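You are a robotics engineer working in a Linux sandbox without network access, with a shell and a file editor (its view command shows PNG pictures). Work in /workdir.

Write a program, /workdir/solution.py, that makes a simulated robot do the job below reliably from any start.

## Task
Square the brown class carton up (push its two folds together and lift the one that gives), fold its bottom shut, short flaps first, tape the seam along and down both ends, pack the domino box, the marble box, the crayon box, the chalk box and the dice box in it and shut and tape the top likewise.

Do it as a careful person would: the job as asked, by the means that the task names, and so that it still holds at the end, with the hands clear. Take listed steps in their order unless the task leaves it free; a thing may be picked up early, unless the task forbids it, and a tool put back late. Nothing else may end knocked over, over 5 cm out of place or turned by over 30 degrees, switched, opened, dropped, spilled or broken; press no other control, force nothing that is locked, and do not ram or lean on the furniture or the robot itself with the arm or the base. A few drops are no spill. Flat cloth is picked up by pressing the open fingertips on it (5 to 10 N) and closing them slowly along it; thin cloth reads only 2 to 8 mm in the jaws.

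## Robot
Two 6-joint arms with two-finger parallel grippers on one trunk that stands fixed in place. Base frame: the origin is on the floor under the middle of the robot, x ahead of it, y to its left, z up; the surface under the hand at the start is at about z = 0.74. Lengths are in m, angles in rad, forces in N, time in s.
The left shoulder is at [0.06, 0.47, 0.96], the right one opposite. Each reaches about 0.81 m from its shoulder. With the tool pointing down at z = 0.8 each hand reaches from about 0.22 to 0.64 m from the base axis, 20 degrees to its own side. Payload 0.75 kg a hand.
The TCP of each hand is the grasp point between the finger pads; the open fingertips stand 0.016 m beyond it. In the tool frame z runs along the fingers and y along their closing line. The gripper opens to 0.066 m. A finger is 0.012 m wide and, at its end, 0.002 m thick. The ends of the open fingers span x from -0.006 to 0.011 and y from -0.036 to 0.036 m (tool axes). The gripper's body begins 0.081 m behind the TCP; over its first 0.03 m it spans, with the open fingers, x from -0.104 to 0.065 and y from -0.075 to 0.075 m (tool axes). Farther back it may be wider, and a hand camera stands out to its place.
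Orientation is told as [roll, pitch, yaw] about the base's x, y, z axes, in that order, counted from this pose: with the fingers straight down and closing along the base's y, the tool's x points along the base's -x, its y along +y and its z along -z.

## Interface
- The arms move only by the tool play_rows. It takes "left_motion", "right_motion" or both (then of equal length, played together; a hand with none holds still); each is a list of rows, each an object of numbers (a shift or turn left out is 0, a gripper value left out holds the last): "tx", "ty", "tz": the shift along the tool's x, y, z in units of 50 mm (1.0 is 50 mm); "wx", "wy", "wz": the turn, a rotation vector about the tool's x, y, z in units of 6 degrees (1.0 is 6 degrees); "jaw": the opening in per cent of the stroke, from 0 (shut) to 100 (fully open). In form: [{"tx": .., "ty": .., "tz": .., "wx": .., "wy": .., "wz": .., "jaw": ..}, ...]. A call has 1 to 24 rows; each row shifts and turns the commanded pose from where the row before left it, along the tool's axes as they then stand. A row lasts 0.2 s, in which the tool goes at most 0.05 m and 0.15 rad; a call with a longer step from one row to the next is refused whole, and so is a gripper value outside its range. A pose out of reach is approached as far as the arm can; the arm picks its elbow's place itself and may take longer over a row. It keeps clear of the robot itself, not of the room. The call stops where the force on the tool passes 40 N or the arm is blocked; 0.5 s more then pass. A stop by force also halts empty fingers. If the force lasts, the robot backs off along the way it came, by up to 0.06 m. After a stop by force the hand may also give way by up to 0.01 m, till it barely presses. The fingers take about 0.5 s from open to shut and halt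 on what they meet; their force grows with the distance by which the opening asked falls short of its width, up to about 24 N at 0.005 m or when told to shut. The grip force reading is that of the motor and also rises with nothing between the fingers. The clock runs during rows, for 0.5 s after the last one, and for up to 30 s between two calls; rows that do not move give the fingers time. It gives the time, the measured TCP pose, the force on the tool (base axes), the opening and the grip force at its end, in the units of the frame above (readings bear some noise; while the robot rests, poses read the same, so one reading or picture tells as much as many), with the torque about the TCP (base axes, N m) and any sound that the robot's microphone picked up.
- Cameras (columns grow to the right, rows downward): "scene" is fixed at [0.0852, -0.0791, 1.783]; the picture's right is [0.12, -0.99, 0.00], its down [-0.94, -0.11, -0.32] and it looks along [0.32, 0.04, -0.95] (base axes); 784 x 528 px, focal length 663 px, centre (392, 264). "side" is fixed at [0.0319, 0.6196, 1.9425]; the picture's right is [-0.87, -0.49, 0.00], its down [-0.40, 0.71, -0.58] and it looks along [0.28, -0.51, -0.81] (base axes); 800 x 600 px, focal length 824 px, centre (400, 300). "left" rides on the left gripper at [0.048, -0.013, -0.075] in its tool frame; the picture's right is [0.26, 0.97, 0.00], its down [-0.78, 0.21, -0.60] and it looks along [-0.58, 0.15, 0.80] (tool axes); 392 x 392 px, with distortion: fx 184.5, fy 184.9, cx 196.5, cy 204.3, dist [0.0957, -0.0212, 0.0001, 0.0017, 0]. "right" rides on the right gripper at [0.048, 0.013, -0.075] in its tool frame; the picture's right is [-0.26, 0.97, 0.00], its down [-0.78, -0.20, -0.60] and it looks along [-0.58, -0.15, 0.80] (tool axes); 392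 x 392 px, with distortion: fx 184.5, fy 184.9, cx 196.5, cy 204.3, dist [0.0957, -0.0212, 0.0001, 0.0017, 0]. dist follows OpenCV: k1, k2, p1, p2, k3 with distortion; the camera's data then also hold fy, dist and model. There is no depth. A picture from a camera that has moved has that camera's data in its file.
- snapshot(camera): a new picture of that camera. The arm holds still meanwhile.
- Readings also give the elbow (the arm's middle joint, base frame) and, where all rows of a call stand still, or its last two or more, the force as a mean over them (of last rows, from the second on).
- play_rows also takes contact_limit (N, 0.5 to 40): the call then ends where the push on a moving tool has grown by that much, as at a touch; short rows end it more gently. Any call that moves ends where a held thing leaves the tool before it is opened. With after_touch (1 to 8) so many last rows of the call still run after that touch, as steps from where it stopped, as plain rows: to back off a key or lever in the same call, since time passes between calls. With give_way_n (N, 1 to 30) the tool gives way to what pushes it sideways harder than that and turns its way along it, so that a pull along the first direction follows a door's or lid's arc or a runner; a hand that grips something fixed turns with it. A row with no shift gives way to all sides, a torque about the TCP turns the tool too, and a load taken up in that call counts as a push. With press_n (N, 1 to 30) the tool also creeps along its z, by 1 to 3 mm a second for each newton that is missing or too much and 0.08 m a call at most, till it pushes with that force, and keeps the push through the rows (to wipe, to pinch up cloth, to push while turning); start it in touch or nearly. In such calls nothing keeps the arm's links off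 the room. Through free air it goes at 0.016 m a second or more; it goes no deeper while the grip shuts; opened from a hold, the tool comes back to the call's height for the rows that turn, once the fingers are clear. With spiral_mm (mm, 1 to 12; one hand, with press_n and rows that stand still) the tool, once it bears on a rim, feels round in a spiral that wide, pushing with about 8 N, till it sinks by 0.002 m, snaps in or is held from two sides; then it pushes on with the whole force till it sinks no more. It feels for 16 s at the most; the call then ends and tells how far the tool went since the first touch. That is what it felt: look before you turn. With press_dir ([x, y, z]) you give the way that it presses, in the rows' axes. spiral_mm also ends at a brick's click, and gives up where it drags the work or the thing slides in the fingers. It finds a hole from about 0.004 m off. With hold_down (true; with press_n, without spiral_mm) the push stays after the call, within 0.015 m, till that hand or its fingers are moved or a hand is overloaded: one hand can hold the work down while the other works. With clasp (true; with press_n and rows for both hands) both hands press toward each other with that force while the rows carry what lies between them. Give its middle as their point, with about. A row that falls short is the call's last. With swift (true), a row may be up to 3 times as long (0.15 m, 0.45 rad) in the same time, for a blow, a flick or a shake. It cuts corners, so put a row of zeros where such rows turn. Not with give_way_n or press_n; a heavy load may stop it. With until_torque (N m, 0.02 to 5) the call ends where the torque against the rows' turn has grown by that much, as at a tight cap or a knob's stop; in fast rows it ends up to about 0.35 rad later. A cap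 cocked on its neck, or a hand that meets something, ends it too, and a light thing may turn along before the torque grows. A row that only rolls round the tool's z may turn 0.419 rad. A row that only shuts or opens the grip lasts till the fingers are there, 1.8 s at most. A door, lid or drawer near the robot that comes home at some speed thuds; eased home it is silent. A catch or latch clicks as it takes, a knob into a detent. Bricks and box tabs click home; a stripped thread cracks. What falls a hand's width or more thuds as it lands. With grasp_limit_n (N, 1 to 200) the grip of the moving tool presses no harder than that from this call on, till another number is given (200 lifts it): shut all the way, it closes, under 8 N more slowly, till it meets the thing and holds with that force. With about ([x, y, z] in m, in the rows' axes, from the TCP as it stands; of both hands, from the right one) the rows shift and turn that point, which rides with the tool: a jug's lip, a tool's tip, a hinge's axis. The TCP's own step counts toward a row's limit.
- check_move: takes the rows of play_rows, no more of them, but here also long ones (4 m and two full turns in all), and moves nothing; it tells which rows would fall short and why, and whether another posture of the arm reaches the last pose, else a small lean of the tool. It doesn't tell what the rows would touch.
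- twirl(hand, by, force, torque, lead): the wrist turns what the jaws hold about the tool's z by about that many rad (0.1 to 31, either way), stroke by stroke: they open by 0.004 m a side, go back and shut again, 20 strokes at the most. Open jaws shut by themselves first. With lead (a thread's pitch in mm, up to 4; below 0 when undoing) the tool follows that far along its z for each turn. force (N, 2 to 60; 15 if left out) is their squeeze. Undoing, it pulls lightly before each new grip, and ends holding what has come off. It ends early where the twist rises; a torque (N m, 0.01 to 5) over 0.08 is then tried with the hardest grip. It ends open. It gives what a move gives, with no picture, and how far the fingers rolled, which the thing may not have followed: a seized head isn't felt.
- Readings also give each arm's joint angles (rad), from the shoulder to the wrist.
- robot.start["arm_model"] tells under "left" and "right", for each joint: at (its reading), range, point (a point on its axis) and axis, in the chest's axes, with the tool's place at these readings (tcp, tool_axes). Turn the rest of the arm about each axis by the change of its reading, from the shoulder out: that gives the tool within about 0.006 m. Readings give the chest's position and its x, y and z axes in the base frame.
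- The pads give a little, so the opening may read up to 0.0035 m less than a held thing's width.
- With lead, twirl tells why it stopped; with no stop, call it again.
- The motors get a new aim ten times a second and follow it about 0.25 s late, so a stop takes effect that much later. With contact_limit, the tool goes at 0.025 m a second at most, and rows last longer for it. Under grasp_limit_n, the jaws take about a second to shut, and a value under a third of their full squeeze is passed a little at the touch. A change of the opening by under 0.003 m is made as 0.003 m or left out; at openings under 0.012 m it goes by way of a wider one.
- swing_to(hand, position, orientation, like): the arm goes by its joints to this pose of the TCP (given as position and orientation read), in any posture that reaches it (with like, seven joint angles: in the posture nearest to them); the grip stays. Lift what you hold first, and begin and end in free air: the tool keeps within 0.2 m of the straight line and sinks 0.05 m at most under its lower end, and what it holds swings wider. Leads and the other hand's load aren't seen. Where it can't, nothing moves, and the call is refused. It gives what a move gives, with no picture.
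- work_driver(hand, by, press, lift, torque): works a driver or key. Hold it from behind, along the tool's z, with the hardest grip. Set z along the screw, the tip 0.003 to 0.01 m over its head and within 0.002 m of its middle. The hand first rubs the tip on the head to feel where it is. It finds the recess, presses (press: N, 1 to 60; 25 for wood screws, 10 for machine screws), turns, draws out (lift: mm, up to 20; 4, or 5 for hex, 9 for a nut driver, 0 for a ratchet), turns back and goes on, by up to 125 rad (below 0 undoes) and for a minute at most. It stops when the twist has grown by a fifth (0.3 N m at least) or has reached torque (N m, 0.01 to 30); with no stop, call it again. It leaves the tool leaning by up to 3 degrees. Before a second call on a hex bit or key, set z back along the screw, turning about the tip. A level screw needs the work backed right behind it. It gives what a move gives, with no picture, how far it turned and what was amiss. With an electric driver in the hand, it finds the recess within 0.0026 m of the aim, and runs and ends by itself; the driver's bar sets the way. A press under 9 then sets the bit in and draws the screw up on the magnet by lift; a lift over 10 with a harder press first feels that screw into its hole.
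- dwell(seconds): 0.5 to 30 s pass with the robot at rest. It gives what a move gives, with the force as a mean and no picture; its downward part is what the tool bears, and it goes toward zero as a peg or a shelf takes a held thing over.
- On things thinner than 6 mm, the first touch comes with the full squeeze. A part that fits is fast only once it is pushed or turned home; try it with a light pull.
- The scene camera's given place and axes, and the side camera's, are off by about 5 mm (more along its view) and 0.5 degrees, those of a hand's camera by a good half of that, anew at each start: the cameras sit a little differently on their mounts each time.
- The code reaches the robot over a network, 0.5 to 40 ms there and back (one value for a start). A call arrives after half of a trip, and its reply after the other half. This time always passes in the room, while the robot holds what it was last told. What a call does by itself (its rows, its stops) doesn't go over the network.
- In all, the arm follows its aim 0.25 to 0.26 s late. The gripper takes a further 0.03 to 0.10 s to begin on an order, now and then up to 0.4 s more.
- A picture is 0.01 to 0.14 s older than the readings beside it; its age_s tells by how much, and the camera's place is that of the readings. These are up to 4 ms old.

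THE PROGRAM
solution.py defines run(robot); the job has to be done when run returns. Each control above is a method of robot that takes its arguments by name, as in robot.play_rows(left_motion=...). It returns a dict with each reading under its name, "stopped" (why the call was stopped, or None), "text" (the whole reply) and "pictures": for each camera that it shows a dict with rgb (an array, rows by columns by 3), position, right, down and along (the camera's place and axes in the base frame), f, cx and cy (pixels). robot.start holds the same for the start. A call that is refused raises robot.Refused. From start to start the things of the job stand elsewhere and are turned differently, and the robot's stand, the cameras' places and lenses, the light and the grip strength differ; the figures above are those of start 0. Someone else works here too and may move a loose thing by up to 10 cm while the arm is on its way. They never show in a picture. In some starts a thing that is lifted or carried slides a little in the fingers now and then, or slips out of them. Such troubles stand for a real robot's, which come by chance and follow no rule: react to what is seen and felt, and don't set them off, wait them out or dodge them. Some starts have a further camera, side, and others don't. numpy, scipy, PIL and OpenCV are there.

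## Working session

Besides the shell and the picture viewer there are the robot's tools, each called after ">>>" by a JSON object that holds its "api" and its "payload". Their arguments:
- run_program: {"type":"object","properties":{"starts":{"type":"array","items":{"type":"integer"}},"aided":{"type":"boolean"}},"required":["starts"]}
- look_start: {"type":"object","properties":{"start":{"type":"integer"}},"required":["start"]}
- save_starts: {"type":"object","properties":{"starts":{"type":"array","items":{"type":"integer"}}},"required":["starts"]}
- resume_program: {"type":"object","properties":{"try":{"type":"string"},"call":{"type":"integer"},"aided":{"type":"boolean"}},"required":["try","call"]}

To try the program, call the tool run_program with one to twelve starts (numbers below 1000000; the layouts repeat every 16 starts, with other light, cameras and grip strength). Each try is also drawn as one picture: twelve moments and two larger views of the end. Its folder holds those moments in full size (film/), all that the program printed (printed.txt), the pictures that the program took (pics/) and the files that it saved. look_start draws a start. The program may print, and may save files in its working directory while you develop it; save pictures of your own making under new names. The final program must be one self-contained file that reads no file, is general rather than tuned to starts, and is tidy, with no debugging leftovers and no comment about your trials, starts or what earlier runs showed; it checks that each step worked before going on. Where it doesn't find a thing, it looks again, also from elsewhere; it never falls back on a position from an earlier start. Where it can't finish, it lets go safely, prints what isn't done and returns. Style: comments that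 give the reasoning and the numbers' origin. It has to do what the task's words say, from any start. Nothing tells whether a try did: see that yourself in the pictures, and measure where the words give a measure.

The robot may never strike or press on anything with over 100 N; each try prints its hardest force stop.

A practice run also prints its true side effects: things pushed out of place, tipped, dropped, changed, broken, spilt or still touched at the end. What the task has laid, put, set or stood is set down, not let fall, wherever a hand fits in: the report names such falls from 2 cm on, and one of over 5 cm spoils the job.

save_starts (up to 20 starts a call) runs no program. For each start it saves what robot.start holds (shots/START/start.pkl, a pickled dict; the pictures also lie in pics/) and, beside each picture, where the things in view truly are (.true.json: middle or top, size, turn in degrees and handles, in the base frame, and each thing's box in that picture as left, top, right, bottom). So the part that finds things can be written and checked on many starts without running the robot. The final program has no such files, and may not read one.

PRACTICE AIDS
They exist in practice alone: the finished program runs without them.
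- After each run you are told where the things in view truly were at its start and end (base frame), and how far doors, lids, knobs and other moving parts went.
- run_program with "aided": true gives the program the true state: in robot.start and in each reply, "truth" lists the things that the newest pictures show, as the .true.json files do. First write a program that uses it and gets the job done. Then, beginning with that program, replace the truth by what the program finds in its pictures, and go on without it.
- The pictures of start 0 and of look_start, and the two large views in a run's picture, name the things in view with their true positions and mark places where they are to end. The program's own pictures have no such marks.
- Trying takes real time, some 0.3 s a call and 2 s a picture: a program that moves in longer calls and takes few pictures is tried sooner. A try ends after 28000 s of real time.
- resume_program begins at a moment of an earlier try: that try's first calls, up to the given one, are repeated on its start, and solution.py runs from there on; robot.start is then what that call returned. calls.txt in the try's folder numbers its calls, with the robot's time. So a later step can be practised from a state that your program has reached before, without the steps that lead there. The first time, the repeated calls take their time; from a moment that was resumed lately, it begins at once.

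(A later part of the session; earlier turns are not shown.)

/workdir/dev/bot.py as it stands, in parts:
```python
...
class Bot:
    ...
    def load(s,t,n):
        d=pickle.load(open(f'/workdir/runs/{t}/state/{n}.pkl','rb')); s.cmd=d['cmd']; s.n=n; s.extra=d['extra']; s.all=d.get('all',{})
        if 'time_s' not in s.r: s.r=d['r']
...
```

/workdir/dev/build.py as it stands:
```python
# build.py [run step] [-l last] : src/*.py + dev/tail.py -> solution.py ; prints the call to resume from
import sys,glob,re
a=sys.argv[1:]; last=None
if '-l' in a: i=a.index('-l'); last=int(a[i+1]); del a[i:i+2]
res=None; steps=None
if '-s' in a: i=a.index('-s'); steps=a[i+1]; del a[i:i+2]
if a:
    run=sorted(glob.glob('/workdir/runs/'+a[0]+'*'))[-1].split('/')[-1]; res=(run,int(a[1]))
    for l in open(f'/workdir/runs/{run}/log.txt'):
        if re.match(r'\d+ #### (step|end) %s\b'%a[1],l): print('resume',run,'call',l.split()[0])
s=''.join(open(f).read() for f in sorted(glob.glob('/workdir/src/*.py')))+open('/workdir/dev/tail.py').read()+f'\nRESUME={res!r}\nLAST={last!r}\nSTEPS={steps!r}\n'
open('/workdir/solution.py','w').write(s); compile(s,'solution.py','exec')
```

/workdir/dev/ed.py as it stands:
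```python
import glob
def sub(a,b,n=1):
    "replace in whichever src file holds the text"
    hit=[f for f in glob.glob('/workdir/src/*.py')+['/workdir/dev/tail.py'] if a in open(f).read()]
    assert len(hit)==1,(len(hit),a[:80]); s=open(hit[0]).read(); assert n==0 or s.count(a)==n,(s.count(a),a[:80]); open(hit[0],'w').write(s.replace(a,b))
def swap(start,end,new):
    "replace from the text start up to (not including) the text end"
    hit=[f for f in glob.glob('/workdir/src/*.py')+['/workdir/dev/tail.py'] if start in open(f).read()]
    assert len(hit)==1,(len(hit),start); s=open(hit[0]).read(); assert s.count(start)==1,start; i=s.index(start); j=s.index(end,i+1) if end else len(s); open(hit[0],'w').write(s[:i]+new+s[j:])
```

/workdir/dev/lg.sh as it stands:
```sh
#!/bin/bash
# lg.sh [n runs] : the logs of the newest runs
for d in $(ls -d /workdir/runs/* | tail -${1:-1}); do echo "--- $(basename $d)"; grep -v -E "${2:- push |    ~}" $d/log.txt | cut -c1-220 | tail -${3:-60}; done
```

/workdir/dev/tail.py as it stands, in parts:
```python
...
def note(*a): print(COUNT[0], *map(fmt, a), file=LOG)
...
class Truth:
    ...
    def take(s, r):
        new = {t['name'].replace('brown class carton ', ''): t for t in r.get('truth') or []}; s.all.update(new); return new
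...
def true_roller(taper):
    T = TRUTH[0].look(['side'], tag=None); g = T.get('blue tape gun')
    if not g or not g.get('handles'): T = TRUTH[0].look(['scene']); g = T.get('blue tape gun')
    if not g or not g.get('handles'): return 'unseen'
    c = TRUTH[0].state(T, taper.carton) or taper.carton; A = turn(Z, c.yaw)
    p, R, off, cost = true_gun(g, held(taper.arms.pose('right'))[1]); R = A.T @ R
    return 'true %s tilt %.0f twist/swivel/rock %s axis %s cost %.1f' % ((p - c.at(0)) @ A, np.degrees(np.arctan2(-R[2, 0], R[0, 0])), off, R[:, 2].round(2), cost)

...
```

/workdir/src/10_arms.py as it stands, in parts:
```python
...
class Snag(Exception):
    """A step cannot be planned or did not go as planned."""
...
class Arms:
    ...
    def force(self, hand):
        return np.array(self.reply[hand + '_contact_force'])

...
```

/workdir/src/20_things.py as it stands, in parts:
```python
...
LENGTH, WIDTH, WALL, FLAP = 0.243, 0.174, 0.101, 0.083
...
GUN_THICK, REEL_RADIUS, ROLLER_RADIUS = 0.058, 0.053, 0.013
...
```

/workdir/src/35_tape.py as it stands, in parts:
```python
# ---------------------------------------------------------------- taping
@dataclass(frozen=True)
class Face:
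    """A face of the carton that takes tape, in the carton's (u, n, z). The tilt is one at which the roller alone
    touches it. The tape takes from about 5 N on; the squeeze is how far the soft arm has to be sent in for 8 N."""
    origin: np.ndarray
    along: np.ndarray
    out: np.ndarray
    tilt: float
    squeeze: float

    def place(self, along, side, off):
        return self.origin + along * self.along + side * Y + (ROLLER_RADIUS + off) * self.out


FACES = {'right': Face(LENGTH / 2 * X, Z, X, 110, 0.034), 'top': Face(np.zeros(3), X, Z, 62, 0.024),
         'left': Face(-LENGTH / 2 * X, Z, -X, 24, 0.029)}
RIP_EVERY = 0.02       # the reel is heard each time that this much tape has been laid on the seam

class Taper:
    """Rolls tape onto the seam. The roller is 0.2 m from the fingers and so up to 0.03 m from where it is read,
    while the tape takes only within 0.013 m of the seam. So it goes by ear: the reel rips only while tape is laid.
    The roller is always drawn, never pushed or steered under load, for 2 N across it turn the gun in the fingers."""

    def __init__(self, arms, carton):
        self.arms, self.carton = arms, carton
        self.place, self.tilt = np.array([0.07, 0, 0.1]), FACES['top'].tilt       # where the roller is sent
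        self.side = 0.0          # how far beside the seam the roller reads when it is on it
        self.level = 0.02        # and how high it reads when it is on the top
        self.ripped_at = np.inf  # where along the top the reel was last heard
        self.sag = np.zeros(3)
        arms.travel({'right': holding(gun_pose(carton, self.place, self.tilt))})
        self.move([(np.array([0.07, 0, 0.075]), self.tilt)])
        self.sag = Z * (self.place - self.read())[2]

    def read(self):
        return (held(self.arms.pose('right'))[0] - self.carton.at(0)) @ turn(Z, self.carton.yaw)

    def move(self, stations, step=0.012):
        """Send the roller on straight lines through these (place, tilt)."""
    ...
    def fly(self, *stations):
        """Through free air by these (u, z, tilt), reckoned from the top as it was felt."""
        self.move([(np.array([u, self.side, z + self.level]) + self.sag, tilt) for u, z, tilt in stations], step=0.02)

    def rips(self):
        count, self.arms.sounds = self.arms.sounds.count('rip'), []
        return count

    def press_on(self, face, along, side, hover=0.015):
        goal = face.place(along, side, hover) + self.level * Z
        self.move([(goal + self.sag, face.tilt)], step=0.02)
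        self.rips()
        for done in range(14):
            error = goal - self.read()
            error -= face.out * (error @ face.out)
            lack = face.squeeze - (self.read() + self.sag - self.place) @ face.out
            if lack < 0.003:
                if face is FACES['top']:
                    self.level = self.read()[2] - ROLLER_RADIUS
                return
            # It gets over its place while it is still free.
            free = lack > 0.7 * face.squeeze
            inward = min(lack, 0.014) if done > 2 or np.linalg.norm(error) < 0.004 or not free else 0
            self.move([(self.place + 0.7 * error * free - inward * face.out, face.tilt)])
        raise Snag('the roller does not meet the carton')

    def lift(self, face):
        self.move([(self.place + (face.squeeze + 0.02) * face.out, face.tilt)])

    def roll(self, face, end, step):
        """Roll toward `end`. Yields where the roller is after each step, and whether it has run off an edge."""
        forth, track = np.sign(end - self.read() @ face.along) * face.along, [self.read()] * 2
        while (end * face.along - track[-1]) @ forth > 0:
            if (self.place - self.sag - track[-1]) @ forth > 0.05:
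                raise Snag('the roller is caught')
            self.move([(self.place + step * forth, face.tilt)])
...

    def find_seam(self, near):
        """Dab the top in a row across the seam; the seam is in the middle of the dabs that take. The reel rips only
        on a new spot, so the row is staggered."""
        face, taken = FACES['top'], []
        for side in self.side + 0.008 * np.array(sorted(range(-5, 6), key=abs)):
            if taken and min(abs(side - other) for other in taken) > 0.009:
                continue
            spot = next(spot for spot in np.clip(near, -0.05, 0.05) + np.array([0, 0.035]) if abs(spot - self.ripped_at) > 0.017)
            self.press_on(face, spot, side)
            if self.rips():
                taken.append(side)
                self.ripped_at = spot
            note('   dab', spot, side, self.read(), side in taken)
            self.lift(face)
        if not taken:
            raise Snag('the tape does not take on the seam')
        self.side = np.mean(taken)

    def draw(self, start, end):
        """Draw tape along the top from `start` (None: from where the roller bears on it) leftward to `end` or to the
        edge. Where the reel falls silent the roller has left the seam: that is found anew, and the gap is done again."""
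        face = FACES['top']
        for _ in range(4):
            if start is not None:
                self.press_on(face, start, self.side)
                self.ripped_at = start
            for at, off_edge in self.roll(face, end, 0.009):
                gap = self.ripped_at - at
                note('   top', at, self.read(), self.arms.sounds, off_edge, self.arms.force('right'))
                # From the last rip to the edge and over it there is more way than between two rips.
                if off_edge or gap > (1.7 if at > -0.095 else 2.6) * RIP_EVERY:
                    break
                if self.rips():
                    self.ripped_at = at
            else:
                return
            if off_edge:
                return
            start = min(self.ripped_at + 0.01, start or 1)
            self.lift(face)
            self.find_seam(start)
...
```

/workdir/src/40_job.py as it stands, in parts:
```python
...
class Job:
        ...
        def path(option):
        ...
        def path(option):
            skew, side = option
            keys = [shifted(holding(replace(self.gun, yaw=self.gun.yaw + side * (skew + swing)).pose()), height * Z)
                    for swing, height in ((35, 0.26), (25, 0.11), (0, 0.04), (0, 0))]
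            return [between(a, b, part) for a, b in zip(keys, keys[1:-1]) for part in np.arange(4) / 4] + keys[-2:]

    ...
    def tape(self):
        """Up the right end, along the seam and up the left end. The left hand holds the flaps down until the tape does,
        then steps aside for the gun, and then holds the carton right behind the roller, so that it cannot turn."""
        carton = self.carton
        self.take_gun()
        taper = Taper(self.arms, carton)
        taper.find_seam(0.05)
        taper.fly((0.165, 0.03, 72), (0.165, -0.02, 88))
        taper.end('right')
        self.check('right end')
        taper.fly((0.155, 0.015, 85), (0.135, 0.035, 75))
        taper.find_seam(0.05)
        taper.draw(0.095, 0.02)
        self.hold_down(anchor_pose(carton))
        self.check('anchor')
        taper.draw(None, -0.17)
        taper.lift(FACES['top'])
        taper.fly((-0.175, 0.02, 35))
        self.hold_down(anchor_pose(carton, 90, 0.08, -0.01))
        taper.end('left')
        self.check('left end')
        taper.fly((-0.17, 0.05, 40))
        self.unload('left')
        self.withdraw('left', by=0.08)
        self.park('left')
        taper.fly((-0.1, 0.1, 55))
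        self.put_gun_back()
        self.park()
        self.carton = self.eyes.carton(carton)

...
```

```bash
cd /workdir; dev/lg.sh 1 "    ~|heard: rip" 130 | cut -c1-150
```

```text
--- 085_start12
267 #### step 8 tape t=434
281    dab 0.050 0.000 [0.058 0.005 0.021] True
288    dab 0.085 -0.008 [0.095 0.003 0.021] True
295    dab 0.050 0.008 [0.057 0.02  0.021] False
303    dab 0.050 -0.016 [ 0.061 -0.007  0.02 ] True
310    dab 0.085 -0.024 [ 0.097 -0.014  0.019] False
312   !! heard: snap
322    on right [ 0.119 -0.017 -0.041] 0 [11.4 -3.4 -2.4] true [ 0.136 -0.022 -0.065] tilt 101 twist/swivel/rock [ 1. -1.  6.] axis [ 0.   -1.    0.02
323    end -0.042 [ 0.118 -0.019 -0.042] -0.008 0 False [ 6.  -2.3 -5.8]
324    end -0.036 [ 0.117 -0.019 -0.036] -0.008 0 False [ 5.4 -2.9 -6.4]
325    end -0.031 [ 0.117 -0.018 -0.031] -0.008 0 False [ 4.5 -2.  -6.5]
326    end -0.025 [ 0.117 -0.018 -0.025] -0.008 0 False [ 4.  -3.7 -5.8]
327    end -0.019 [ 0.116 -0.018 -0.019] -0.008 0 False [ 4.2 -2.4 -5.6]
328    end -0.012 [ 0.116 -0.018 -0.012] -0.008 0 False [ 3.1 -3.5 -6. ]
329    end -0.006 [ 0.116 -0.018 -0.006] -0.008 0 False [ 2.4 -3.  -6.1]
330    end 0.003 [ 0.116 -0.017  0.003] -0.008 0 False [ 1.4 -3.7 -6.1]
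331    end 0.010 [ 0.116 -0.017  0.01 ] -0.008 0 False [ 0.7 -4.1 -6.2]
332    end 0.017 [ 0.116 -0.017  0.017] -0.008 0 False [-0.9 -2.5 -6. ]
333    end 0.025 [ 0.115 -0.016  0.025] -0.008 0 False [-1.  -2.5 -3.6]
334    end 0.033 [ 0.107 -0.013  0.033] -0.008 0 True [-1.9 -2.1 -3.4]
345    on right [ 0.119 -0.006 -0.044] 0 [10.5 -2.4 -3.1] true [ 0.134  0.01  -0.068] tilt 102 twist/swivel/rock [2. 4. 6.] axis [-0.03 -1.   -0.05] c
346    end -0.042 [ 0.119 -0.008 -0.042] 0.004 0 False [ 5.9 -3.2 -5.8]
347    end -0.037 [ 0.119 -0.008 -0.037] 0.004 0 False [ 4.8 -3.9 -6.2]
348    end -0.031 [ 0.119 -0.007 -0.031] 0.004 0 False [ 4.4 -3.5 -6. ]
349    end -0.026 [ 0.119 -0.007 -0.026] 0.004 0 False [ 4.6 -2.3 -7.4]
350    end -0.017 [ 0.118 -0.007 -0.017] 0.004 1 False [ 3.  -2.5 -6.3]
351    end -0.011 [ 0.118 -0.006 -0.011] 0.004 1 False [ 1.8 -3.8 -6.6]
352    end -0.005 [ 0.119 -0.006 -0.005] 0.004 1 False [ 2.9 -2.9 -5.6]
353    end 0.003 [ 0.118 -0.006  0.003] 0.004 1 False [ 0.8 -3.5 -5.8]
354    end 0.010 [ 0.118 -0.006  0.01 ] 0.004 2 False [ 0.2 -2.4 -6.6]
355    end 0.016 [ 0.118 -0.006  0.016] 0.004 2 False [-0.9 -3.9 -7.1]
356    end 0.023 [ 0.118 -0.005  0.023] 0.004 2 False [-1.1 -3.5 -4.9]
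357    end 0.033 [ 0.109 -0.001  0.033] 0.004 3 True [ 0.3 -1.9 -2.8]
359   !! heard: snap
368    on right [ 0.116 -0.03  -0.04 ] 0 [10.4 -3.5 -2.3] true [ 0.137 -0.026 -0.067] tilt 101 twist/swivel/rock [-4.  1.  7.] axis [ 0.09 -1.   -0.03
369    end -0.040 [ 0.115 -0.031 -0.04 ] -0.020 0 False [ 5.9 -3.  -5.2]
370    end -0.034 [ 0.115 -0.03  -0.034] -0.020 0 False [ 4.9 -2.9 -5.7]
371    end -0.029 [ 0.115 -0.03  -0.029] -0.020 0 False [ 3.5 -2.5 -5.9]
372    end -0.023 [ 0.115 -0.03  -0.023] -0.020 0 False [ 4.2 -3.4 -5.4]
373    end -0.018 [ 0.114 -0.03  -0.018] -0.020 0 False [ 2.8 -3.3 -5.8]
374    end -0.011 [ 0.114 -0.029 -0.011] -0.020 0 False [ 3.2 -2.  -6.2]
375    end -0.005 [ 0.115 -0.029 -0.005] -0.020 0 False [ 2.9 -2.7 -5.9]
376    end 0.003 [ 0.114 -0.028  0.003] -0.020 0 False [ 1.6 -2.8 -5.7]
377    end 0.011 [ 0.114 -0.028  0.011] -0.020 0 False [ 0.5 -1.8 -5.8]
378    end 0.018 [ 0.114 -0.028  0.018] -0.020 0 False [ 0.  -3.3 -5.9]
379    end 0.024 [ 0.114 -0.028  0.024] -0.020 0 False [-0.8 -4.4 -6. ]
380    end 0.033 [ 0.108 -0.026  0.033] -0.020 0 False [-1.2 -2.  -3.2]
381    end 0.040 [ 0.085 -0.02   0.04 ] -0.020 0 True [-5.   0.  -6.2]
394    on right [ 0.112 -0.018 -0.04 ] 0 [10.8 -3.8 -2.5] true [ 0.136 -0.016 -0.067] tilt 99 twist/swivel/rock [-6.  1.  8.] axis [ 0.14 -0.99 -0.03]
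395    end -0.039 [ 0.11  -0.019 -0.039] -0.008 0 False [ 6.4 -4.6 -5.4]
396    end -0.034 [ 0.109 -0.018 -0.034] -0.008 0 False [ 3.4 -4.6 -7.3]
397    end -0.029 [ 0.108 -0.019 -0.029] -0.008 0 False [ 4.7 -3.7 -6. ]
398    end -0.023 [ 0.108 -0.018 -0.023] -0.008 0 False [ 3.8 -3.3 -6.6]
399    end -0.016 [ 0.108 -0.018 -0.016] -0.008 0 False [ 3.8 -3.8 -6.3]
400    end -0.009 [ 0.108 -0.017 -0.009] -0.008 0 False [ 2.4 -2.6 -5.6]
401    end -0.000 [ 0.108 -0.016 -0.   ] -0.008 0 False [ 1.6 -3.4 -6.8]
402    end 0.004 [ 0.108 -0.016  0.004] -0.008 0 False [ 1.6 -3.4 -6.5]
403    end 0.009 [ 0.107 -0.017  0.009] -0.008 0 False [ 0.1 -3.2 -6.1]
404    end 0.018 [ 0.107 -0.016  0.018] -0.008 0 False [-0.8 -4.2 -5.8]
405    end 0.023 [ 0.107 -0.016  0.023] -0.008 0 False [ 0.  -3.4 -8. ]
406    end 0.035 [ 0.101 -0.012  0.035] -0.008 0 False [ 0.7 -2.8 -1.3]
407    end 0.041 [ 0.072 -0.005  0.041] -0.008 0 True [-0.4  1.1 -3.5]
409 == right end t=566 C(0.412,-0.166 y-35.8 c90 L90 R90 N90 F90) rim 0.926 l miss [ -1  -1 -17] F [-2  0 13] w 0.0655 r miss [-1  4  1] F [-3  0 -5] 
417    dab 0.085 -0.008 [0.095 0.004 0.019] True
420   !! heard: snap, rip
422    dab 0.050 -0.016 [ 0.058 -0.012  0.023] True
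428    dab 0.085 0.000 [0.094 0.012 0.024] True
433    dab 0.050 -0.024 [ 0.058 -0.019  0.025] False
439    dab 0.050 0.008 [0.057 0.021 0.025] False
453   !! heard: snap
454    top 0.121 [ 0.121 -0.011 -0.025] ['rip', 'snap'] False [ 4.6 -1.9  1.7]
455    top 0.121 [ 0.121 -0.012 -0.025] [] False [ 6.7 -2.8  1.3]
456    top 0.120 [ 0.12  -0.015 -0.025] [] False [10.3 -1.8  0. ]
457    top 0.119 [ 0.119 -0.018 -0.025] [] False [11.2 -3.6  0.2]
457 FAILED Snag('the roller is caught') roll:668 < draw:699 < tape:1171 < run:1340
458 == failed t=611 C(0.411,-0.167 y-36.3 c90 L90 R90 N90 F90) rim 0.926 l miss [  0  -1 -17] F [-2  1 14] w 0.0655 r miss [-25  27  -4] F [11 -4  0] 
```

```bash
cd /workdir; python3 - <<'E'
import sys; sys.path.insert(0,'/workdir/dev')
from ed import *
sub('''The tape takes from about 5 N on; the squeeze is how far the soft arm has to be sent in for 8 N."""''','''The tape takes from about 5 N on; the squeeze is how far the soft arm has to be sent in for 8 N,
    and the drift is how far it gives way across the seam under that load."""''')
sub("""    squeeze: float

""","""    squeeze: float
    drift: float

""")
sub("@dataclass(frozen=True)\nclass Face","@dataclass\nclass Face")
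swap("FACES = {","RIP_EVERY",'''FACES = {'right': Face(LENGTH / 2 * X, Z, X, 110, 0.032, -0.009), 'top': Face(np.zeros(3), X, Z, 62, 0.024, 0.008),
         'left': Face(-LENGTH / 2 * X, Z, -X, 24, 0.029, 0.002)}
''')
sub("The roller is always drawn, never pushed or steered under load, for 2 N across it turn the gun in the fingers.","The roller is never steered under load, for 2 N across it turn the gun in the fingers.")
sub("""        self.arms, self.carton = arms, carton
        self.place, self.tilt""","""        self.arms, self.carton = arms, carton
        self.top = replace(FACES['top'])
        self.place, self.tilt""")
sub("np.array([0.07, 0, 0.1]), FACES['top'].tilt    ","np.array([0.07, 0, 0.1]), self.top.tilt    ")
swap("    def press_on(self","    def lift(self",'''    def press_on(self, face, along, side, hover=0.015):
        """Returns how far beside `side` the roller has come to bear."""
        goal = face.place(along, side - face.drift, hover) + self.level * Z
        self.move([(goal + self.sag, face.tilt)], step=0.02)
        self.rips()
        for done in range(14):
            error = goal - self.read()
            error -= face.out * (error @ face.out)
            lack = face.squeeze - (self.read() + self.sag - self.place) @ face.out
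            if lack < 0.003:
                beside = self.read()[1] - side
                face.drift += 0.6 * beside
                if face is self.top:
                    self.level = self.read()[2] - ROLLER_RADIUS
                return beside
            # It gets over its place while it is still free.
            free = lack > 0.7 * face.squeeze
            inward = min(lack, 0.014) if done > 2 or np.linalg.norm(error) < 0.004 or not free else 0
            self.move([(self.place + 0.7 * error * free - inward * face.out, face.tilt)])
        raise Snag('the roller does not meet the carton')

    def press_true(self, face, along, side, hover=0.015):
        if abs(self.press_on(face, along, side, hover)) > 0.005:
            self.lift(face)
            self.press_on(face, along, side, hover)

''')
swap("    def find_seam(self",None,'''    def find_seam(self, near):
        """Dab the top in a row across the seam; the seam is in the middle of the dabs that take. The reel rips only
        on a new spot, so the row is staggered."""
        taken = {}
        for index in sorted(range(-5, 6), key=abs):
            if not taken or index - 1 in taken or index + 1 in taken:
                spot = max(np.clip(near, -0.05, 0.02) + np.array([0, 0.04]), key=lambda spot: abs(spot - self.ripped_at))
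                self.press_on(self.top, spot, self.side + 0.008 * index)
                if self.rips():
                    taken[index], self.ripped_at = self.read()[1], spot
                note('   dab', spot, index, self.read(), index in taken)
                self.lift(self.top)
        if not taken:
            raise Snag('the tape does not take on the seam')
        self.side = (min(taken.values()) + max(taken.values())) / 2

    def draw(self, start, end):
        """Lay tape on the top from `start` (None: from where the roller bears on it) to `end` or to the edge.
        Where the reel falls silent the roller has left the seam: that is found anew, and the gap is done again."""
        for _ in range(4):
            if start is not None:
                self.press_true(self.top, start, self.side)
                self.ripped_at = self.read()[0]
            for at, off_edge in self.roll(self.top, end, 0.009):
                note('   top', at, self.read(), self.arms.sounds, off_edge, self.arms.force('right'))
                if off_edge:
                    return
                # From the last rip to the edge and over it there is more way than between two rips.
                if abs(at - self.ripped_at) > (2.6 if abs(at) > 0.09 else 1.7) * RIP_EVERY:
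                    break
                if self.rips():
                    self.ripped_at = at
            else:
                return
            start = self.ripped_at - 0.015 * np.sign(end - self.ripped_at)
            self.lift(self.top)
            self.find_seam(start)
        raise Snag('the roller keeps leaving the seam')

    def end(self, name):
        """Tape the upper 5 cm of an end wall: the reel rips there from the lowest spot on till the roller is over the
        edge. The gun rocks in the fingers as it bears on the wall, which takes the roller some 3 cm lower than it is read."""
        face = replace(FACES[name])
        for offset in 0, 0.011, -0.011, 0.004, 0.02, -0.02:
            self.press_true(face, -0.045, self.side + offset, 0.025)
            heard = [self.read()[2]] * self.rips()
            note('   on', name, self.read(), heard, self.arms.force('right'), true_roller(self))
            for at, off_edge in self.roll(face, 0.045 + self.level, 0.004):
                heard += [at] * self.rips()
                note('   end', at, self.read(), self.side + offset, len(heard), off_edge, self.arms.force('right'))
                if off_edge or len(heard) > 3:
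                    break
            self.lift(face)
            if len(heard) > 3 or len(heard) == 3 and heard[-1] - heard[0] > 0.042:
                return
            face.squeeze += 0.001
        raise Snag(f'the tape does not take on the {name} end')
''')
sub("""        taper.find_seam(0.05)
        taper.fly((0.165, 0.03, 72), (0.165, -0.02, 88))""","""        taper.find_seam(0.02)
        taper.draw(0.04, 0.17)
        taper.lift(taper.top)
        taper.fly((0.165, 0.03, 72), (0.165, -0.02, 88))""")
sub("""        taper.find_seam(0.05)
        taper.draw(0.095, 0.02)""","""        taper.find_seam(0.02)
        taper.draw(0.045, 0.018)""")
sub("taper.lift(FACES['top'])","taper.lift(taper.top)")
E
python3 dev/build.py 078 8 -s "j.tape();look_ends(j)"
```

```text
resume 078_start12 call 267
```

>>> {"api": "resume_program", "payload": {"try": "078_start12", "call": 267, "aided": true}}

```text
start 12: the program ran to its end; ended at 646 s after 220 calls; force stops 0; side effects: class carton back bottom is still touched; class gun is still touched; picture: runs/086_start12/film.png
truly, at the start (base frame, m): domino box middle [0.512, 0.089, 0.767], turned 15.0 degrees; brown class carton inside top [0.352, -0.153, 0.828], turned -101.0 degrees; marble box middle [0.389, 0.036, 0.768], turned 8.0 degrees; crayon box middle [0.355, 0.203, 0.763], turned 10.0 degrees; chalk box middle [0.492, 0.187, 0.762], turned 17.0 degrees; dice box middle [0.375, 0.119, 0.765], turned 14.0 degrees; brown class carton left wall middle [0.402, -0.128, 0.749], turned to 2.0 degrees (shut 90.0, open 0.0); brown class carton left bottom flap middle [0.314, -0.11, 0.749], turned to 0.0 degrees (shut 90.0, open 0.0); brown class carton front bottom flap middle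 [0.304, -0.144, 0.742], turned to 0.0 degrees (shut 90.0, open 0.0); brown class carton left top flap middle [0.491, -0.145, 0.749], turned to 0.0 degrees (shut 90.0, open 0.0); brown class carton back wall middle [0.363, -0.329, 0.752], turned to 178.0 degrees (shut 90.0, open 0.0); brown class carton front top flap middle [0.488, -0.18, 0.742], turned to 0.0 degrees (shut 90.0, open 0.0); brown class carton back bottom flap middle [0.27, -0.31, 0.752], turned to 0.0 degrees (shut 90.0, open 0.0); brown class carton back top flap middle [0.455, -0.347, 0.752], turned to 0.0 degrees (shut 90.0, open 0.0); brown class carton right wall middle [0.356, -0.363, 0.745], turned to 2.0 degrees (shut 90.0, open 0.0); brown class carton right bottom flap middle [0.267, -0.346, 0.745], turned to -0.0 degrees (shut 90.0, open 0.0)
truly, at the end (base frame, m): brown class carton middle [0.368, -0.236, 0.876], turned -35.0 degrees; domino box middle [0.512, 0.089, 0.767], turned 15.0 degrees; brown class carton inside top [0.417, -0.164, 0.92], turned -35.0 degrees; marble box middle [0.389, 0.036, 0.768], turned 7.0 degrees; crayon box middle [0.355, 0.203, 0.763], turned 10.0 degrees; chalk box middle [0.492, 0.187, 0.762], turned 17.0 degrees; dice box middle [0.375, 0.119, 0.765], turned 14.0 degrees; brown class carton left bottom flap middle [0.352, -0.119, 0.922], turned to 90.0 degrees (shut 90.0, open 0.0); brown class carton left wall middle [0.316, -0.095, 0.875], turned to 90.2 degrees (shut 90.0, open 0.0); brown class carton front bottom flap middle [0.392, -0.199, 0.927], turned to 89.6 degrees (shut 90.0, open 0.0); brown class carton back bottom flap middle [0.441, -0.127, 0.925], turned to 90.3 degrees (shut 90.0, open 0.0); blue tape gun middle [0.429, -0.153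, 1.113], turned -22.0 degrees; brown class carton back wall middle [0.466, -0.092, 0.874], turned to 89.8 degrees (shut 90.0, open 0.0); brown class carton right bottom flap middle [0.482, -0.208, 0.922], turned to 90.0 degrees (shut 90.0, open 0.0); brown class carton left top flap middle [0.315, -0.095, 0.785], turned to -0.6 degrees (shut 90.0, open 0.0); brown class carton front top flap middle [0.366, -0.238, 0.783], turned to -1.9 degrees (shut 90.0, open 0.0)
truly, parts that move: brown class carton left wall turns from 90 (shut) to 0 (open) degrees: 2 at the start, 2 to 90.3 on the way, 90.2 at the end; brown class carton left bottom flap turns from 90 (shut) to 0 (open) degrees: 0 at the start, 0 to 90 on the way, 90 at the end; brown class carton front bottom flap turns from 90 (shut) to 0 (open) degrees: 0 at the start, 0 to 90.3 on the way, 89.6 at the end; brown class carton left top flap turns from 90 (shut) to 0 (open) degrees: 0 at the start, -0.7 to 0 on the way, -0.6 at the end; brown class carton back wall turns from 90 (shut) to 0 (open) degrees: 178 at the start, 89.7 to 178 on the way, 89.8 at the end; brown class carton front top flap turns from 90 (shut) to 0 (open) degrees: 0 at the start, -2.2 to 0 on the way, -1.9 at the end; brown class carton back bottom flap turns from 90 (shut) to 0 (open) degrees: 0 at the start, 0 to 90.3 on the way, 90.3 at the end; brown class carton back top flap turns from 90 (shut) to 0 (open) degrees: 0 at the start, 0 to 0 on the way, 0 at the end
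failed 0 Snag('the tape does not take on the seam')
```

```bash
cd /workdir; dev/lg.sh 1 "    ~|heard: rip" 130 | cut -c1-130
```

```text
--- 086_start12
267 #### step 0 <lambda> t=434
281    dab 0.020 0 [ 0.028 -0.002  0.022] True
287    dab 0.060 -1 [ 0.068 -0.009  0.023] True
294    dab 0.020 1 [0.028 0.013 0.022] False
301    dab 0.020 -2 [ 0.03  -0.017  0.023] True
308    dab 0.060 -3 [ 0.068 -0.023  0.023] True
314    dab 0.020 -4 [ 0.028 -0.034  0.023] False
321    top 0.056 [ 0.056 -0.009  0.022] ['rip'] False [-0.4  2.4  6.7]
322    top 0.065 [ 0.065 -0.011  0.022] ['rip'] False [-1.8  1.1  6.3]
323    top 0.073 [ 0.073 -0.013  0.022] [] False [-1.9 -0.7  6. ]
324    top 0.082 [ 0.082 -0.012  0.022] ['rip'] False [-1.5 -0.3  5.9]
325    top 0.091 [ 0.091 -0.012  0.022] [] False [-2.1 -0.4  5.5]
326    top 0.099 [ 0.099 -0.012  0.022] ['rip'] False [-1.8 -0.7  3.7]
327    top 0.110 [ 0.11  -0.013  0.022] [] False [-2.2 -0.5  5. ]
328    top 0.124 [ 0.124 -0.018  0.015] [] False [ 1.6 -1.  -1.6]
329    top 0.131 [ 0.131 -0.023  0.008] [] True [-0.5 -2.2 -4.5]
331   !! heard: snap
341    on right [ 0.119 -0.012 -0.041] [] [10.4 -2.1 -2.7] true [ 0.135 -0.006 -0.066] tilt 102 twist/swivel/rock [-2.  2.  6.] ax
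342    end -0.041 [ 0.119 -0.013 -0.041] -0.013 0 False [ 6.5 -2.7 -4.8]
343    end -0.038 [ 0.119 -0.014 -0.038] -0.013 0 False [ 5.4 -2.8 -6.4]
344    end -0.032 [ 0.119 -0.013 -0.032] -0.013 0 False [ 4.7 -3.3 -6.3]
345    end -0.025 [ 0.118 -0.013 -0.025] -0.013 1 False [ 2.9 -2.  -5.1]
346    end -0.022 [ 0.118 -0.013 -0.022] -0.013 1 False [ 2.8 -2.2 -6.6]
347    end -0.016 [ 0.118 -0.013 -0.016] -0.013 1 False [ 3.3 -3.6 -5.6]
348    end -0.012 [ 0.118 -0.013 -0.012] -0.013 2 False [ 2.4 -2.9 -6. ]
349    end -0.005 [ 0.118 -0.012 -0.005] -0.013 2 False [ 0.9 -3.  -6.2]
350    end -0.001 [ 0.118 -0.012 -0.001] -0.013 2 False [ 1.8 -3.3 -7.2]
351    end 0.004 [ 0.118 -0.012  0.004] -0.013 2 False [ 1.7 -2.4 -5.9]
352    end 0.012 [ 0.118 -0.011  0.012] -0.013 3 False [-1.1 -2.8 -6.1]
353    end 0.016 [ 0.118 -0.012  0.016] -0.013 3 False [-1.  -3.7 -7.3]
354    end 0.022 [ 0.118 -0.011  0.022] -0.013 3 False [-1.2 -3.6 -5.9]
355    end 0.026 [ 0.116 -0.01   0.026] -0.013 4 False [-0.1 -2.2 -3.6]
357 == right end t=526 C(0.415,-0.165 y-34.6 c90 L90 R90 N90 F90) rim 0.926 l miss [ -2  -2 -16] F [-1 -1 12] w 0.0653 r miss [2 1
359   !! heard: snap
365    dab 0.020 0 [ 0.028 -0.011  0.025] True
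372    dab 0.060 -1 [ 0.07  -0.02   0.025] True
376   !! heard: snap, rip
377    dab 0.020 1 [ 0.023 -0.014  0.026] True
385    dab 0.060 -2 [ 0.07  -0.024  0.025] True
392    dab 0.020 2 [0.028 0.007 0.025] False
399    dab 0.020 -3 [ 0.029 -0.036  0.026] False
407    top 0.052 [ 0.052 -0.018  0.024] ['rip'] False [2.8 1.8 4.7]
408    top 0.045 [ 0.045 -0.019  0.023] [] False [2.1 1.1 3.8]
409    top 0.035 [ 0.035 -0.019  0.021] [] False [2.3 1.6 3.4]
410    top 0.026 [ 0.026 -0.019  0.02 ] [] False [2.8 1.4 4.4]
411    top 0.016 [ 0.016 -0.02   0.02 ] ['rip'] False [2.7 1.6 3.8]
418    dab 0.020 0 [ 0.029 -0.018  0.026] False
425    dab 0.020 -1 [ 0.03  -0.026  0.026] False
431    dab 0.020 1 [ 0.027 -0.009  0.025] False
438    dab 0.020 -2 [ 0.028 -0.031  0.026] False
444    dab 0.020 2 [ 0.03  -0.004  0.026] False
452    dab 0.020 -3 [ 0.029 -0.041  0.026] False
458    dab 0.020 3 [0.028 0.008 0.026] False
465    dab 0.020 -4 [ 0.029 -0.051  0.027] False
471    dab 0.020 4 [0.027 0.013 0.026] False
479    dab 0.020 -5 [ 0.03  -0.057  0.027] False
485    dab 0.020 5 [0.027 0.023 0.026] False
486 FAILED Snag('the tape does not take on the seam') find_seam:697 < draw:720 < tape:1178 < <lambda>:1 < run:1347
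487 == failed t=646 C(0.417,-0.164 y-34.6 c90 L90 R90 N90 F90) rim 0.926 l miss [ -4  -3 -16] F [-2  1 12] w 0.0655 r miss [4 6 4]
```

```bash
cd /workdir; python3 - <<'E'
import sys; sys.path.insert(0,'/workdir/dev')
from ed import *
swap("        taken = {}\n","    def draw(self",'''        sides, taken = {}, []
        for index in sorted(range(-5, 6), key=abs):
            if not taken or index - 1 in taken or index + 1 in taken:
                spot = max(np.clip(near, -0.05, 0.02) + np.array([-0.008, 0.04]), key=lambda spot: abs(spot + 0.008 - self.ripped_at))
                self.press_on(self.top, spot, self.side + 0.008 * index)
                along, sides[index], _ = self.read()
                if self.rips():
                    taken.append(index)
                    self.ripped_at = along
                note('   dab', spot, index, self.read(), index in taken)
                self.lift(self.top)
        if not taken:
            raise Snag('the tape does not take on the seam')
        self.side = np.mean([sides.get(end + step, sides[end]) for end, out in ((min(taken), -1), (max(taken), 1)) for step in (0, out)])

''')
swap("            if start is not None:\n                self.press_true","            self.lift(self.top)\n            self.find_seam(start)",'''            if start is not None:
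                self.press_true(self.top, start, self.side)
                self.ripped_at = start = self.read()[0]
            for at, off_edge in self.roll(self.top, end, 0.009):
                note('   top', at, self.read(), self.arms.sounds, off_edge, self.arms.force('right'))
                if off_edge:
                    return
                whole_to, self.ripped_at = self.ripped_at, at if self.rips() else self.ripped_at
                # There is more way between two rips while the gun leans into the stroke, and at the edge.
                slow = abs(at) > 0.09 or start is not None and abs(at - start) < 0.05
                if abs(at - whole_to) > (2.6 if slow else 1.8) * RIP_EVERY:
                    break
            else:
                return
            start = whole_to - 0.015 * np.sign(end - whole_to)
''')
E
python3 dev/build.py 078 8 -s "j.tape();look_ends(j)"
```

```text
resume 078_start12 call 267
```

>>> {"api": "resume_program", "payload": {"try": "078_start12", "call": 267, "aided": true}}

```text
start 12: the program ran to its end; ended at 694 s after 284 calls; force stops 0; side effects: class carton back bottom is still touched; class gun is still touched; picture: runs/087_start12/film.png
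truly, at the start (base frame, m): domino box middle [0.512, 0.089, 0.767], turned 15.0 degrees; brown class carton inside top [0.352, -0.153, 0.828], turned -101.0 degrees; marble box middle [0.389, 0.036, 0.768], turned 8.0 degrees; crayon box middle [0.355, 0.203, 0.763], turned 10.0 degrees; chalk box middle [0.492, 0.187, 0.762], turned 17.0 degrees; dice box middle [0.375, 0.119, 0.765], turned 14.0 degrees; brown class carton left wall middle [0.402, -0.128, 0.749], turned to 2.0 degrees (shut 90.0, open 0.0); brown class carton left bottom flap middle [0.314, -0.11, 0.749], turned to 0.0 degrees (shut 90.0, open 0.0); brown class carton front bottom flap middle [0.304, -0.144, 0.742], turned to 0.0 degrees (shut 90.0, open 0.0); brown class carton left top flap middle [0.491, -0.145, 0.749], turned to 0.0 degrees (shut 90.0, open 0.0); brown class carton back wall middle [0.363, -0.329, 0.752], turned to 178.0 degrees (shut 90.0, open 0.0); brown class carton front top flap middle [0.488, -0.18, 0.742], turned to 0.0 degrees (shut 90.0, open 0.0); brown class carton back bottom flap middle [0.27, -0.31, 0.752], turned to 0.0 degrees (shut 90.0, open 0.0); brown class carton back top flap middle [0.455, -0.347, 0.752], turned to 0.0 degrees (shut 90.0, open 0.0); brown class carton right wall middle [0.356, -0.363, 0.745], turned to 2.0 degrees (shut 90.0, open 0.0); brown class carton right bottom flap middle [0.267, -0.346, 0.745], turned to -0.0 degrees (shut 90.0, open 0.0)
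truly, at the end (base frame, m): brown class carton middle [0.433, -0.262, 0.876], turned -18.0 degrees; domino box middle [0.512, 0.089, 0.767], turned 15.0 degrees; brown class carton inside top [0.46, -0.18, 0.921], turned -18.0 degrees; marble box middle [0.389, 0.036, 0.768], turned 7.0 degrees; crayon box middle [0.355, 0.203, 0.763], turned 10.0 degrees; chalk box middle [0.492, 0.187, 0.762], turned 17.0 degrees; dice box middle [0.375, 0.119, 0.765], turned 14.0 degrees; brown class carton back bottom flap middle [0.473, -0.138, 0.926], turned to 90.3 degrees (shut 90.0, open 0.0); brown class carton left bottom flap middle [0.385, -0.154, 0.923], turned to 90.0 degrees (shut 90.0, open 0.0); brown class carton front bottom flap middle [0.446, -0.221, 0.927], turned to 89.8 degrees (shut 90.0, open 0.0); brown class carton back wall middle [0.486, -0.097, 0.876], turned to 89.7 degrees (shut 90.0, open 0.0); blue tape gun middle [0.262, -0.13, 0.971], turned -54.0 degrees; brown class carton left wall middle [0.344, -0.141, 0.876], turned to 90.3 degrees (shut 90.0, open 0.0); brown class carton right bottom flap middle [0.534, -0.204, 0.923], turned to 90.0 degrees (shut 90.0, open 0.0); brown class carton back top flap middle [0.484, -0.104, 0.782], turned to 8.8 degrees (shut 90.0, open 0.0); brown class carton right wall middle [0.575, -0.218, 0.876], turned to 90.3 degrees (shut 90.0, open 0.0)
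truly, parts that move: brown class carton left wall turns from 90 (shut) to 0 (open) degrees: 2 at the start, 2 to 90.3 on the way, 90.3 at the end; brown class carton left bottom flap turns from 90 (shut) to 0 (open) degrees: 0 at the start, 0 to 90 on the way, 90 at the end; brown class carton front bottom flap turns from 90 (shut) to 0 (open) degrees: 0 at the start, 0 to 90.3 on the way, 89.8 at the end; brown class carton left top flap turns from 90 (shut) to 0 (open) degrees: 0 at the start, -0.7 to 0 on the way, -0.6 at the end; brown class carton back wall turns from 90 (shut) to 0 (open) degrees: 178 at the start, 89.7 to 178 on the way, 89.7 at the end; brown class carton front top flap turns from 90 (shut) to 0 (open) degrees: 0 at the start, -2.1 to 1.9 on the way, 1.9 at the end; brown class carton back bottom flap turns from 90 (shut) to 0 (open) degrees: 0 at the start, 0 to 90.3 on the way, 90.3 at the end; brown class carton back top flap turns from 90 (shut) to 0 (open) degrees: 0 at the start, 0 to 9.2 on the way, 8.8 at the end
failed 0 Snag('the roller does not meet the carton')
```

```bash
cd /workdir; dev/lg.sh 1 "    ~|heard: rip" 90 | cut -c1-130
```

```text
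--- 087_start12
359    end 0.017 [0.12  0.011 0.017] 0.009 3 False [-2.5 -3.1 -6.8]
360    end 0.024 [0.119 0.012 0.024] 0.009 3 False [-1.4 -2.6 -5.2]
361    end 0.030 [0.112 0.014 0.03 ] 0.009 4 True [-1.8 -2.1 -4.4]
363 == right end t=532 C(0.417,-0.164 y-34.1 c90 L90 R90 N90 F90) rim 0.926 l miss [ -3  -2 -16] F [-1 -1 13] w 0.0655 r miss [-6 
365   !! heard: snap
370    dab 0.012 0 [0.019 0.009 0.025] False
377    dab 0.012 -1 [ 0.021 -0.     0.025] True
384    dab 0.060 -2 [ 0.069 -0.007  0.025] True
390   !! heard: snap, rip
391    dab 0.012 -3 [ 0.02  -0.016  0.025] True
398    dab 0.060 -4 [ 0.07  -0.021  0.025] True
406    dab 0.012 -5 [ 0.021 -0.032  0.026] False
414    top 0.051 [ 0.051 -0.01   0.024] ['rip'] False [1.9 0.8 4.2]
415    top 0.044 [ 0.044 -0.012  0.021] [] False [2.2 1.8 4.1]
416    top 0.035 [ 0.035 -0.012  0.021] [] False [2.7 2.1 3.6]
417    top 0.027 [ 0.027 -0.012  0.02 ] ['rip'] False [2.4 1.3 4.1]
418    top 0.017 [ 0.017 -0.012  0.02 ] [] False [1.7 1.7 1.8]
428 == anchor t=595 C(0.413,-0.173 y-34.1 c90 L90 R90 N90 F90) rim 0.927 l miss [-2  3 -1] F [-4  4 13] w 0.0000 r miss [ 1  4 -9]
429    top 0.003 [ 0.003 -0.013  0.022] ['rip'] False [ 0.1 -0.9  1.9]
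430    top -0.006 [-0.006 -0.013  0.022] [] False [0.2 0.4 1.5]
431    top -0.015 [-0.015 -0.014  0.022] ['rip'] False [ 1.5 -0.3  1.7]
432    top -0.021 [-0.021 -0.014  0.022] [] False [-0.1 -1.1  2.2]
433    top -0.029 [-0.029 -0.015  0.022] ['rip'] False [ 0.4 -0.8  2.4]
434    top -0.036 [-0.036 -0.016  0.021] [] False [ 0.3 -1.4  2. ]
435    top -0.045 [-0.045 -0.017  0.021] [] False [ 0.4 -1.6  1.9]
436    top -0.054 [-0.054 -0.016  0.021] ['rip'] False [-0.3 -1.5  0.7]
437    top -0.062 [-0.062 -0.016  0.02 ] [] False [ 0.4 -2.3  1.6]
438    top -0.072 [-0.072 -0.016  0.021] ['rip'] False [ 0.2 -1.8  1.1]
439    top -0.080 [-0.08  -0.015  0.02 ] [] False [ 0.9 -2.3  1.8]
440    top -0.090 [-0.09  -0.015  0.021] ['rip'] False [ 0.4 -2.6  1.4]
441    top -0.099 [-0.099 -0.016  0.021] [] False [ 0.7 -2.7  0.1]
442    top -0.108 [-0.108 -0.016  0.021] [] False [-0.3 -2.8  1.4]
443    top -0.115 [-0.115 -0.015  0.021] ['rip'] False [ 0.3 -2.9  1.6]
444    top -0.125 [-0.125 -0.015  0.021] [] False [ 0.7 -2.2  1.6]
445    top -0.149 [-0.149 -0.018  0.011] [] True [-0.4 -1.5 -4.9]
472    on left [-0.097 -0.006 -0.038] [] [-6.9  6.6 -5.1] true [-0.14  -0.024 -0.091] tilt 43 twist/swivel/rock [ 15. -10. -15.] a
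473    end -0.036 [-0.096 -0.006 -0.036] -0.011 0 False [-5.5  6.7 -5.5]
474    end -0.034 [-0.096 -0.006 -0.034] -0.011 0 False [-5.3  4.2 -5.2]
475   !! heard: snap
475    end -0.033 [-0.095 -0.006 -0.033] -0.011 0 False [-5.3  4.3 -6.5]
476    end -0.031 [-0.094 -0.006 -0.031] -0.011 0 False [-3.3  2.8 -7.6]
477    end -0.026 [-0.092 -0.007 -0.026] -0.011 0 False [-4.   3.9 -8.1]
478    end -0.023 [-0.092 -0.007 -0.023] -0.011 0 False [-3.7  2.5 -7.2]
479    end -0.020 [-0.092 -0.008 -0.02 ] -0.011 0 False [-3.   4.6 -7.6]
480    end -0.016 [-0.092 -0.008 -0.016] -0.011 0 False [-3.6  4.8 -8.1]
481    end -0.012 [-0.092 -0.007 -0.012] -0.011 0 False [-3.4  3.  -7.2]
482    end -0.008 [-0.092 -0.007 -0.008] -0.011 0 False [-3.9  3.8 -8.2]
483    end -0.004 [-0.092 -0.007 -0.004] -0.011 0 False [-3.6  3.9 -7.8]
484    end 0.000 [-0.092 -0.007  0.   ] -0.011 0 False [-4.4  3.5 -7.7]
485    end 0.004 [-0.092 -0.007  0.004] -0.011 0 False [-3.2  4.5 -7.8]
486    end 0.009 [-0.092 -0.007  0.009] -0.011 0 False [-3.2  3.8 -7.7]
487    end 0.013 [-0.092 -0.007  0.013] -0.011 0 False [-3.3  3.4 -7.9]
488    end 0.017 [-0.092 -0.007  0.017] -0.011 0 False [-3.7  3.  -7.1]
489    end 0.020 [-0.091 -0.007  0.02 ] -0.011 0 False [-4.4  4.5 -7.1]
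490    end 0.027 [-0.09  -0.007  0.027] -0.011 0 False [-3.9  2.  -6. ]
491    end 0.031 [-0.09  -0.006  0.031] -0.011 0 False [-3.7  2.7 -6.6]
492    end 0.035 [-0.09  -0.007  0.035] -0.011 0 False [-3.3  4.4 -5.6]
493    end 0.039 [-0.09  -0.006  0.039] -0.011 0 False [-2.8  3.9 -6.4]
494    end 0.043 [-0.09  -0.007  0.043] -0.011 0 False [-3.4  3.1 -6.5]
495    end 0.047 [-0.09  -0.006  0.047] -0.011 0 False [-3.5  2.9 -6.3]
496    end 0.056 [-0.089 -0.006  0.056] -0.011 0 False [-4.   3.4 -3.3]
497    end 0.067 [-0.069 -0.011  0.067] -0.011 0 True [ 0.2 -0.9 -4.9]
509    on left [-0.095  0.001 -0.04 ] [] [-6.1  5.8 -4.7] true [-0.139 -0.028 -0.093] tilt 43 twist/swivel/rock [ 14. -12. -14.] a
510    end -0.038 [-0.095  0.002 -0.038] 0.000 0 False [-6.4  5.7 -5. ]
511    end -0.036 [-0.094  0.002 -0.036] 0.000 0 False [-6.   4.8 -6.5]
512    end -0.034 [-0.094  0.002 -0.034] 0.000 0 False [-3.8  4.1 -6.7]
513    end -0.031 [-0.093  0.002 -0.031] 0.000 0 False [-4.8  3.5 -6.7]
514    end -0.028 [-0.092  0.001 -0.028] 0.000 0 False [-4.3  3.5 -7.3]
515    end -0.024 [-0.09   0.001 -0.024] 0.000 0 False [-3.1  3.9 -8.2]
516    end -0.021 [-0.09   0.    -0.021] 0.000 0 False [-3.4  3.1 -7. ]
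517    end -0.017 [-0.09   0.    -0.017] 0.000 0 False [-2.7  3.5 -8.7]
518    end -0.014 [-0.09   0.    -0.014] 0.000 0 False [-4.5  3.4 -7. ]
519    end -0.008 [-0.089 -0.    -0.008] 0.000 0 False [-3.7  3.8 -8.4]
520    end -0.004 [-0.089 -0.    -0.004] 0.000 0 False [-3.9  2.8 -8.3]
521    end -0.001 [-0.089 -0.    -0.001] 0.000 0 False [-3.4  2.8 -7.5]
522    end 0.004 [-0.089 -0.001  0.004] 0.000 0 False [-3.   3.6 -9.2]
523    end 0.009 [-0.089 -0.     0.009] 0.000 0 False [-3.5  3.6 -8. ]
524    end 0.011 [-0.089 -0.     0.011] 0.000 0 False [-3.8  3.3 -7.3]
525    end 0.016 [-0.089 -0.     0.016] 0.000 0 False [-3.9  2.9 -8.4]
526    end 0.020 [-0.089 -0.     0.02 ] 0.000 0 False [-2.6  3.6 -7.5]
527    end 0.027 [-0.087 -0.001  0.027] 0.000 0 False [-2.9  2.8 -6.4]
528    end 0.031 [-0.087 -0.001  0.031] 0.000 0 False [-2.8  3.3 -5.6]
529    end 0.035 [-0.087 -0.001  0.035] 0.000 0 False [-2.6  3.7 -6.8]
530    end 0.039 [-0.087 -0.001  0.039] 0.000 0 False [-2.6  3.3 -7.4]
531    end 0.043 [-0.087 -0.001  0.043] 0.000 0 False [-2.8  2.9 -7. ]
532    end 0.046 [-0.087 -0.     0.046] 0.000 0 False [-3.6  2.7 -6.3]
533    end 0.051 [-0.087 -0.001  0.051] 0.000 0 False [-3.5  3.7 -6.4]
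534    end 0.063 [-0.081 -0.003  0.063] 0.000 0 False [-2.2  2.1 -4.1]
550 FAILED Snag('the roller does not meet the carton') press_on:664 < press_true:667 < end:730 < tape:1187 < <lambda>:1 < run:1349
551 == failed t=694 C(0.460,-0.179 y-18.4 c90 L90 R90 N90 F90) rim 0.927 l miss [-11  -2  -3] F [ 3 -2 10] w 0.0000 r miss [16 -2 
```

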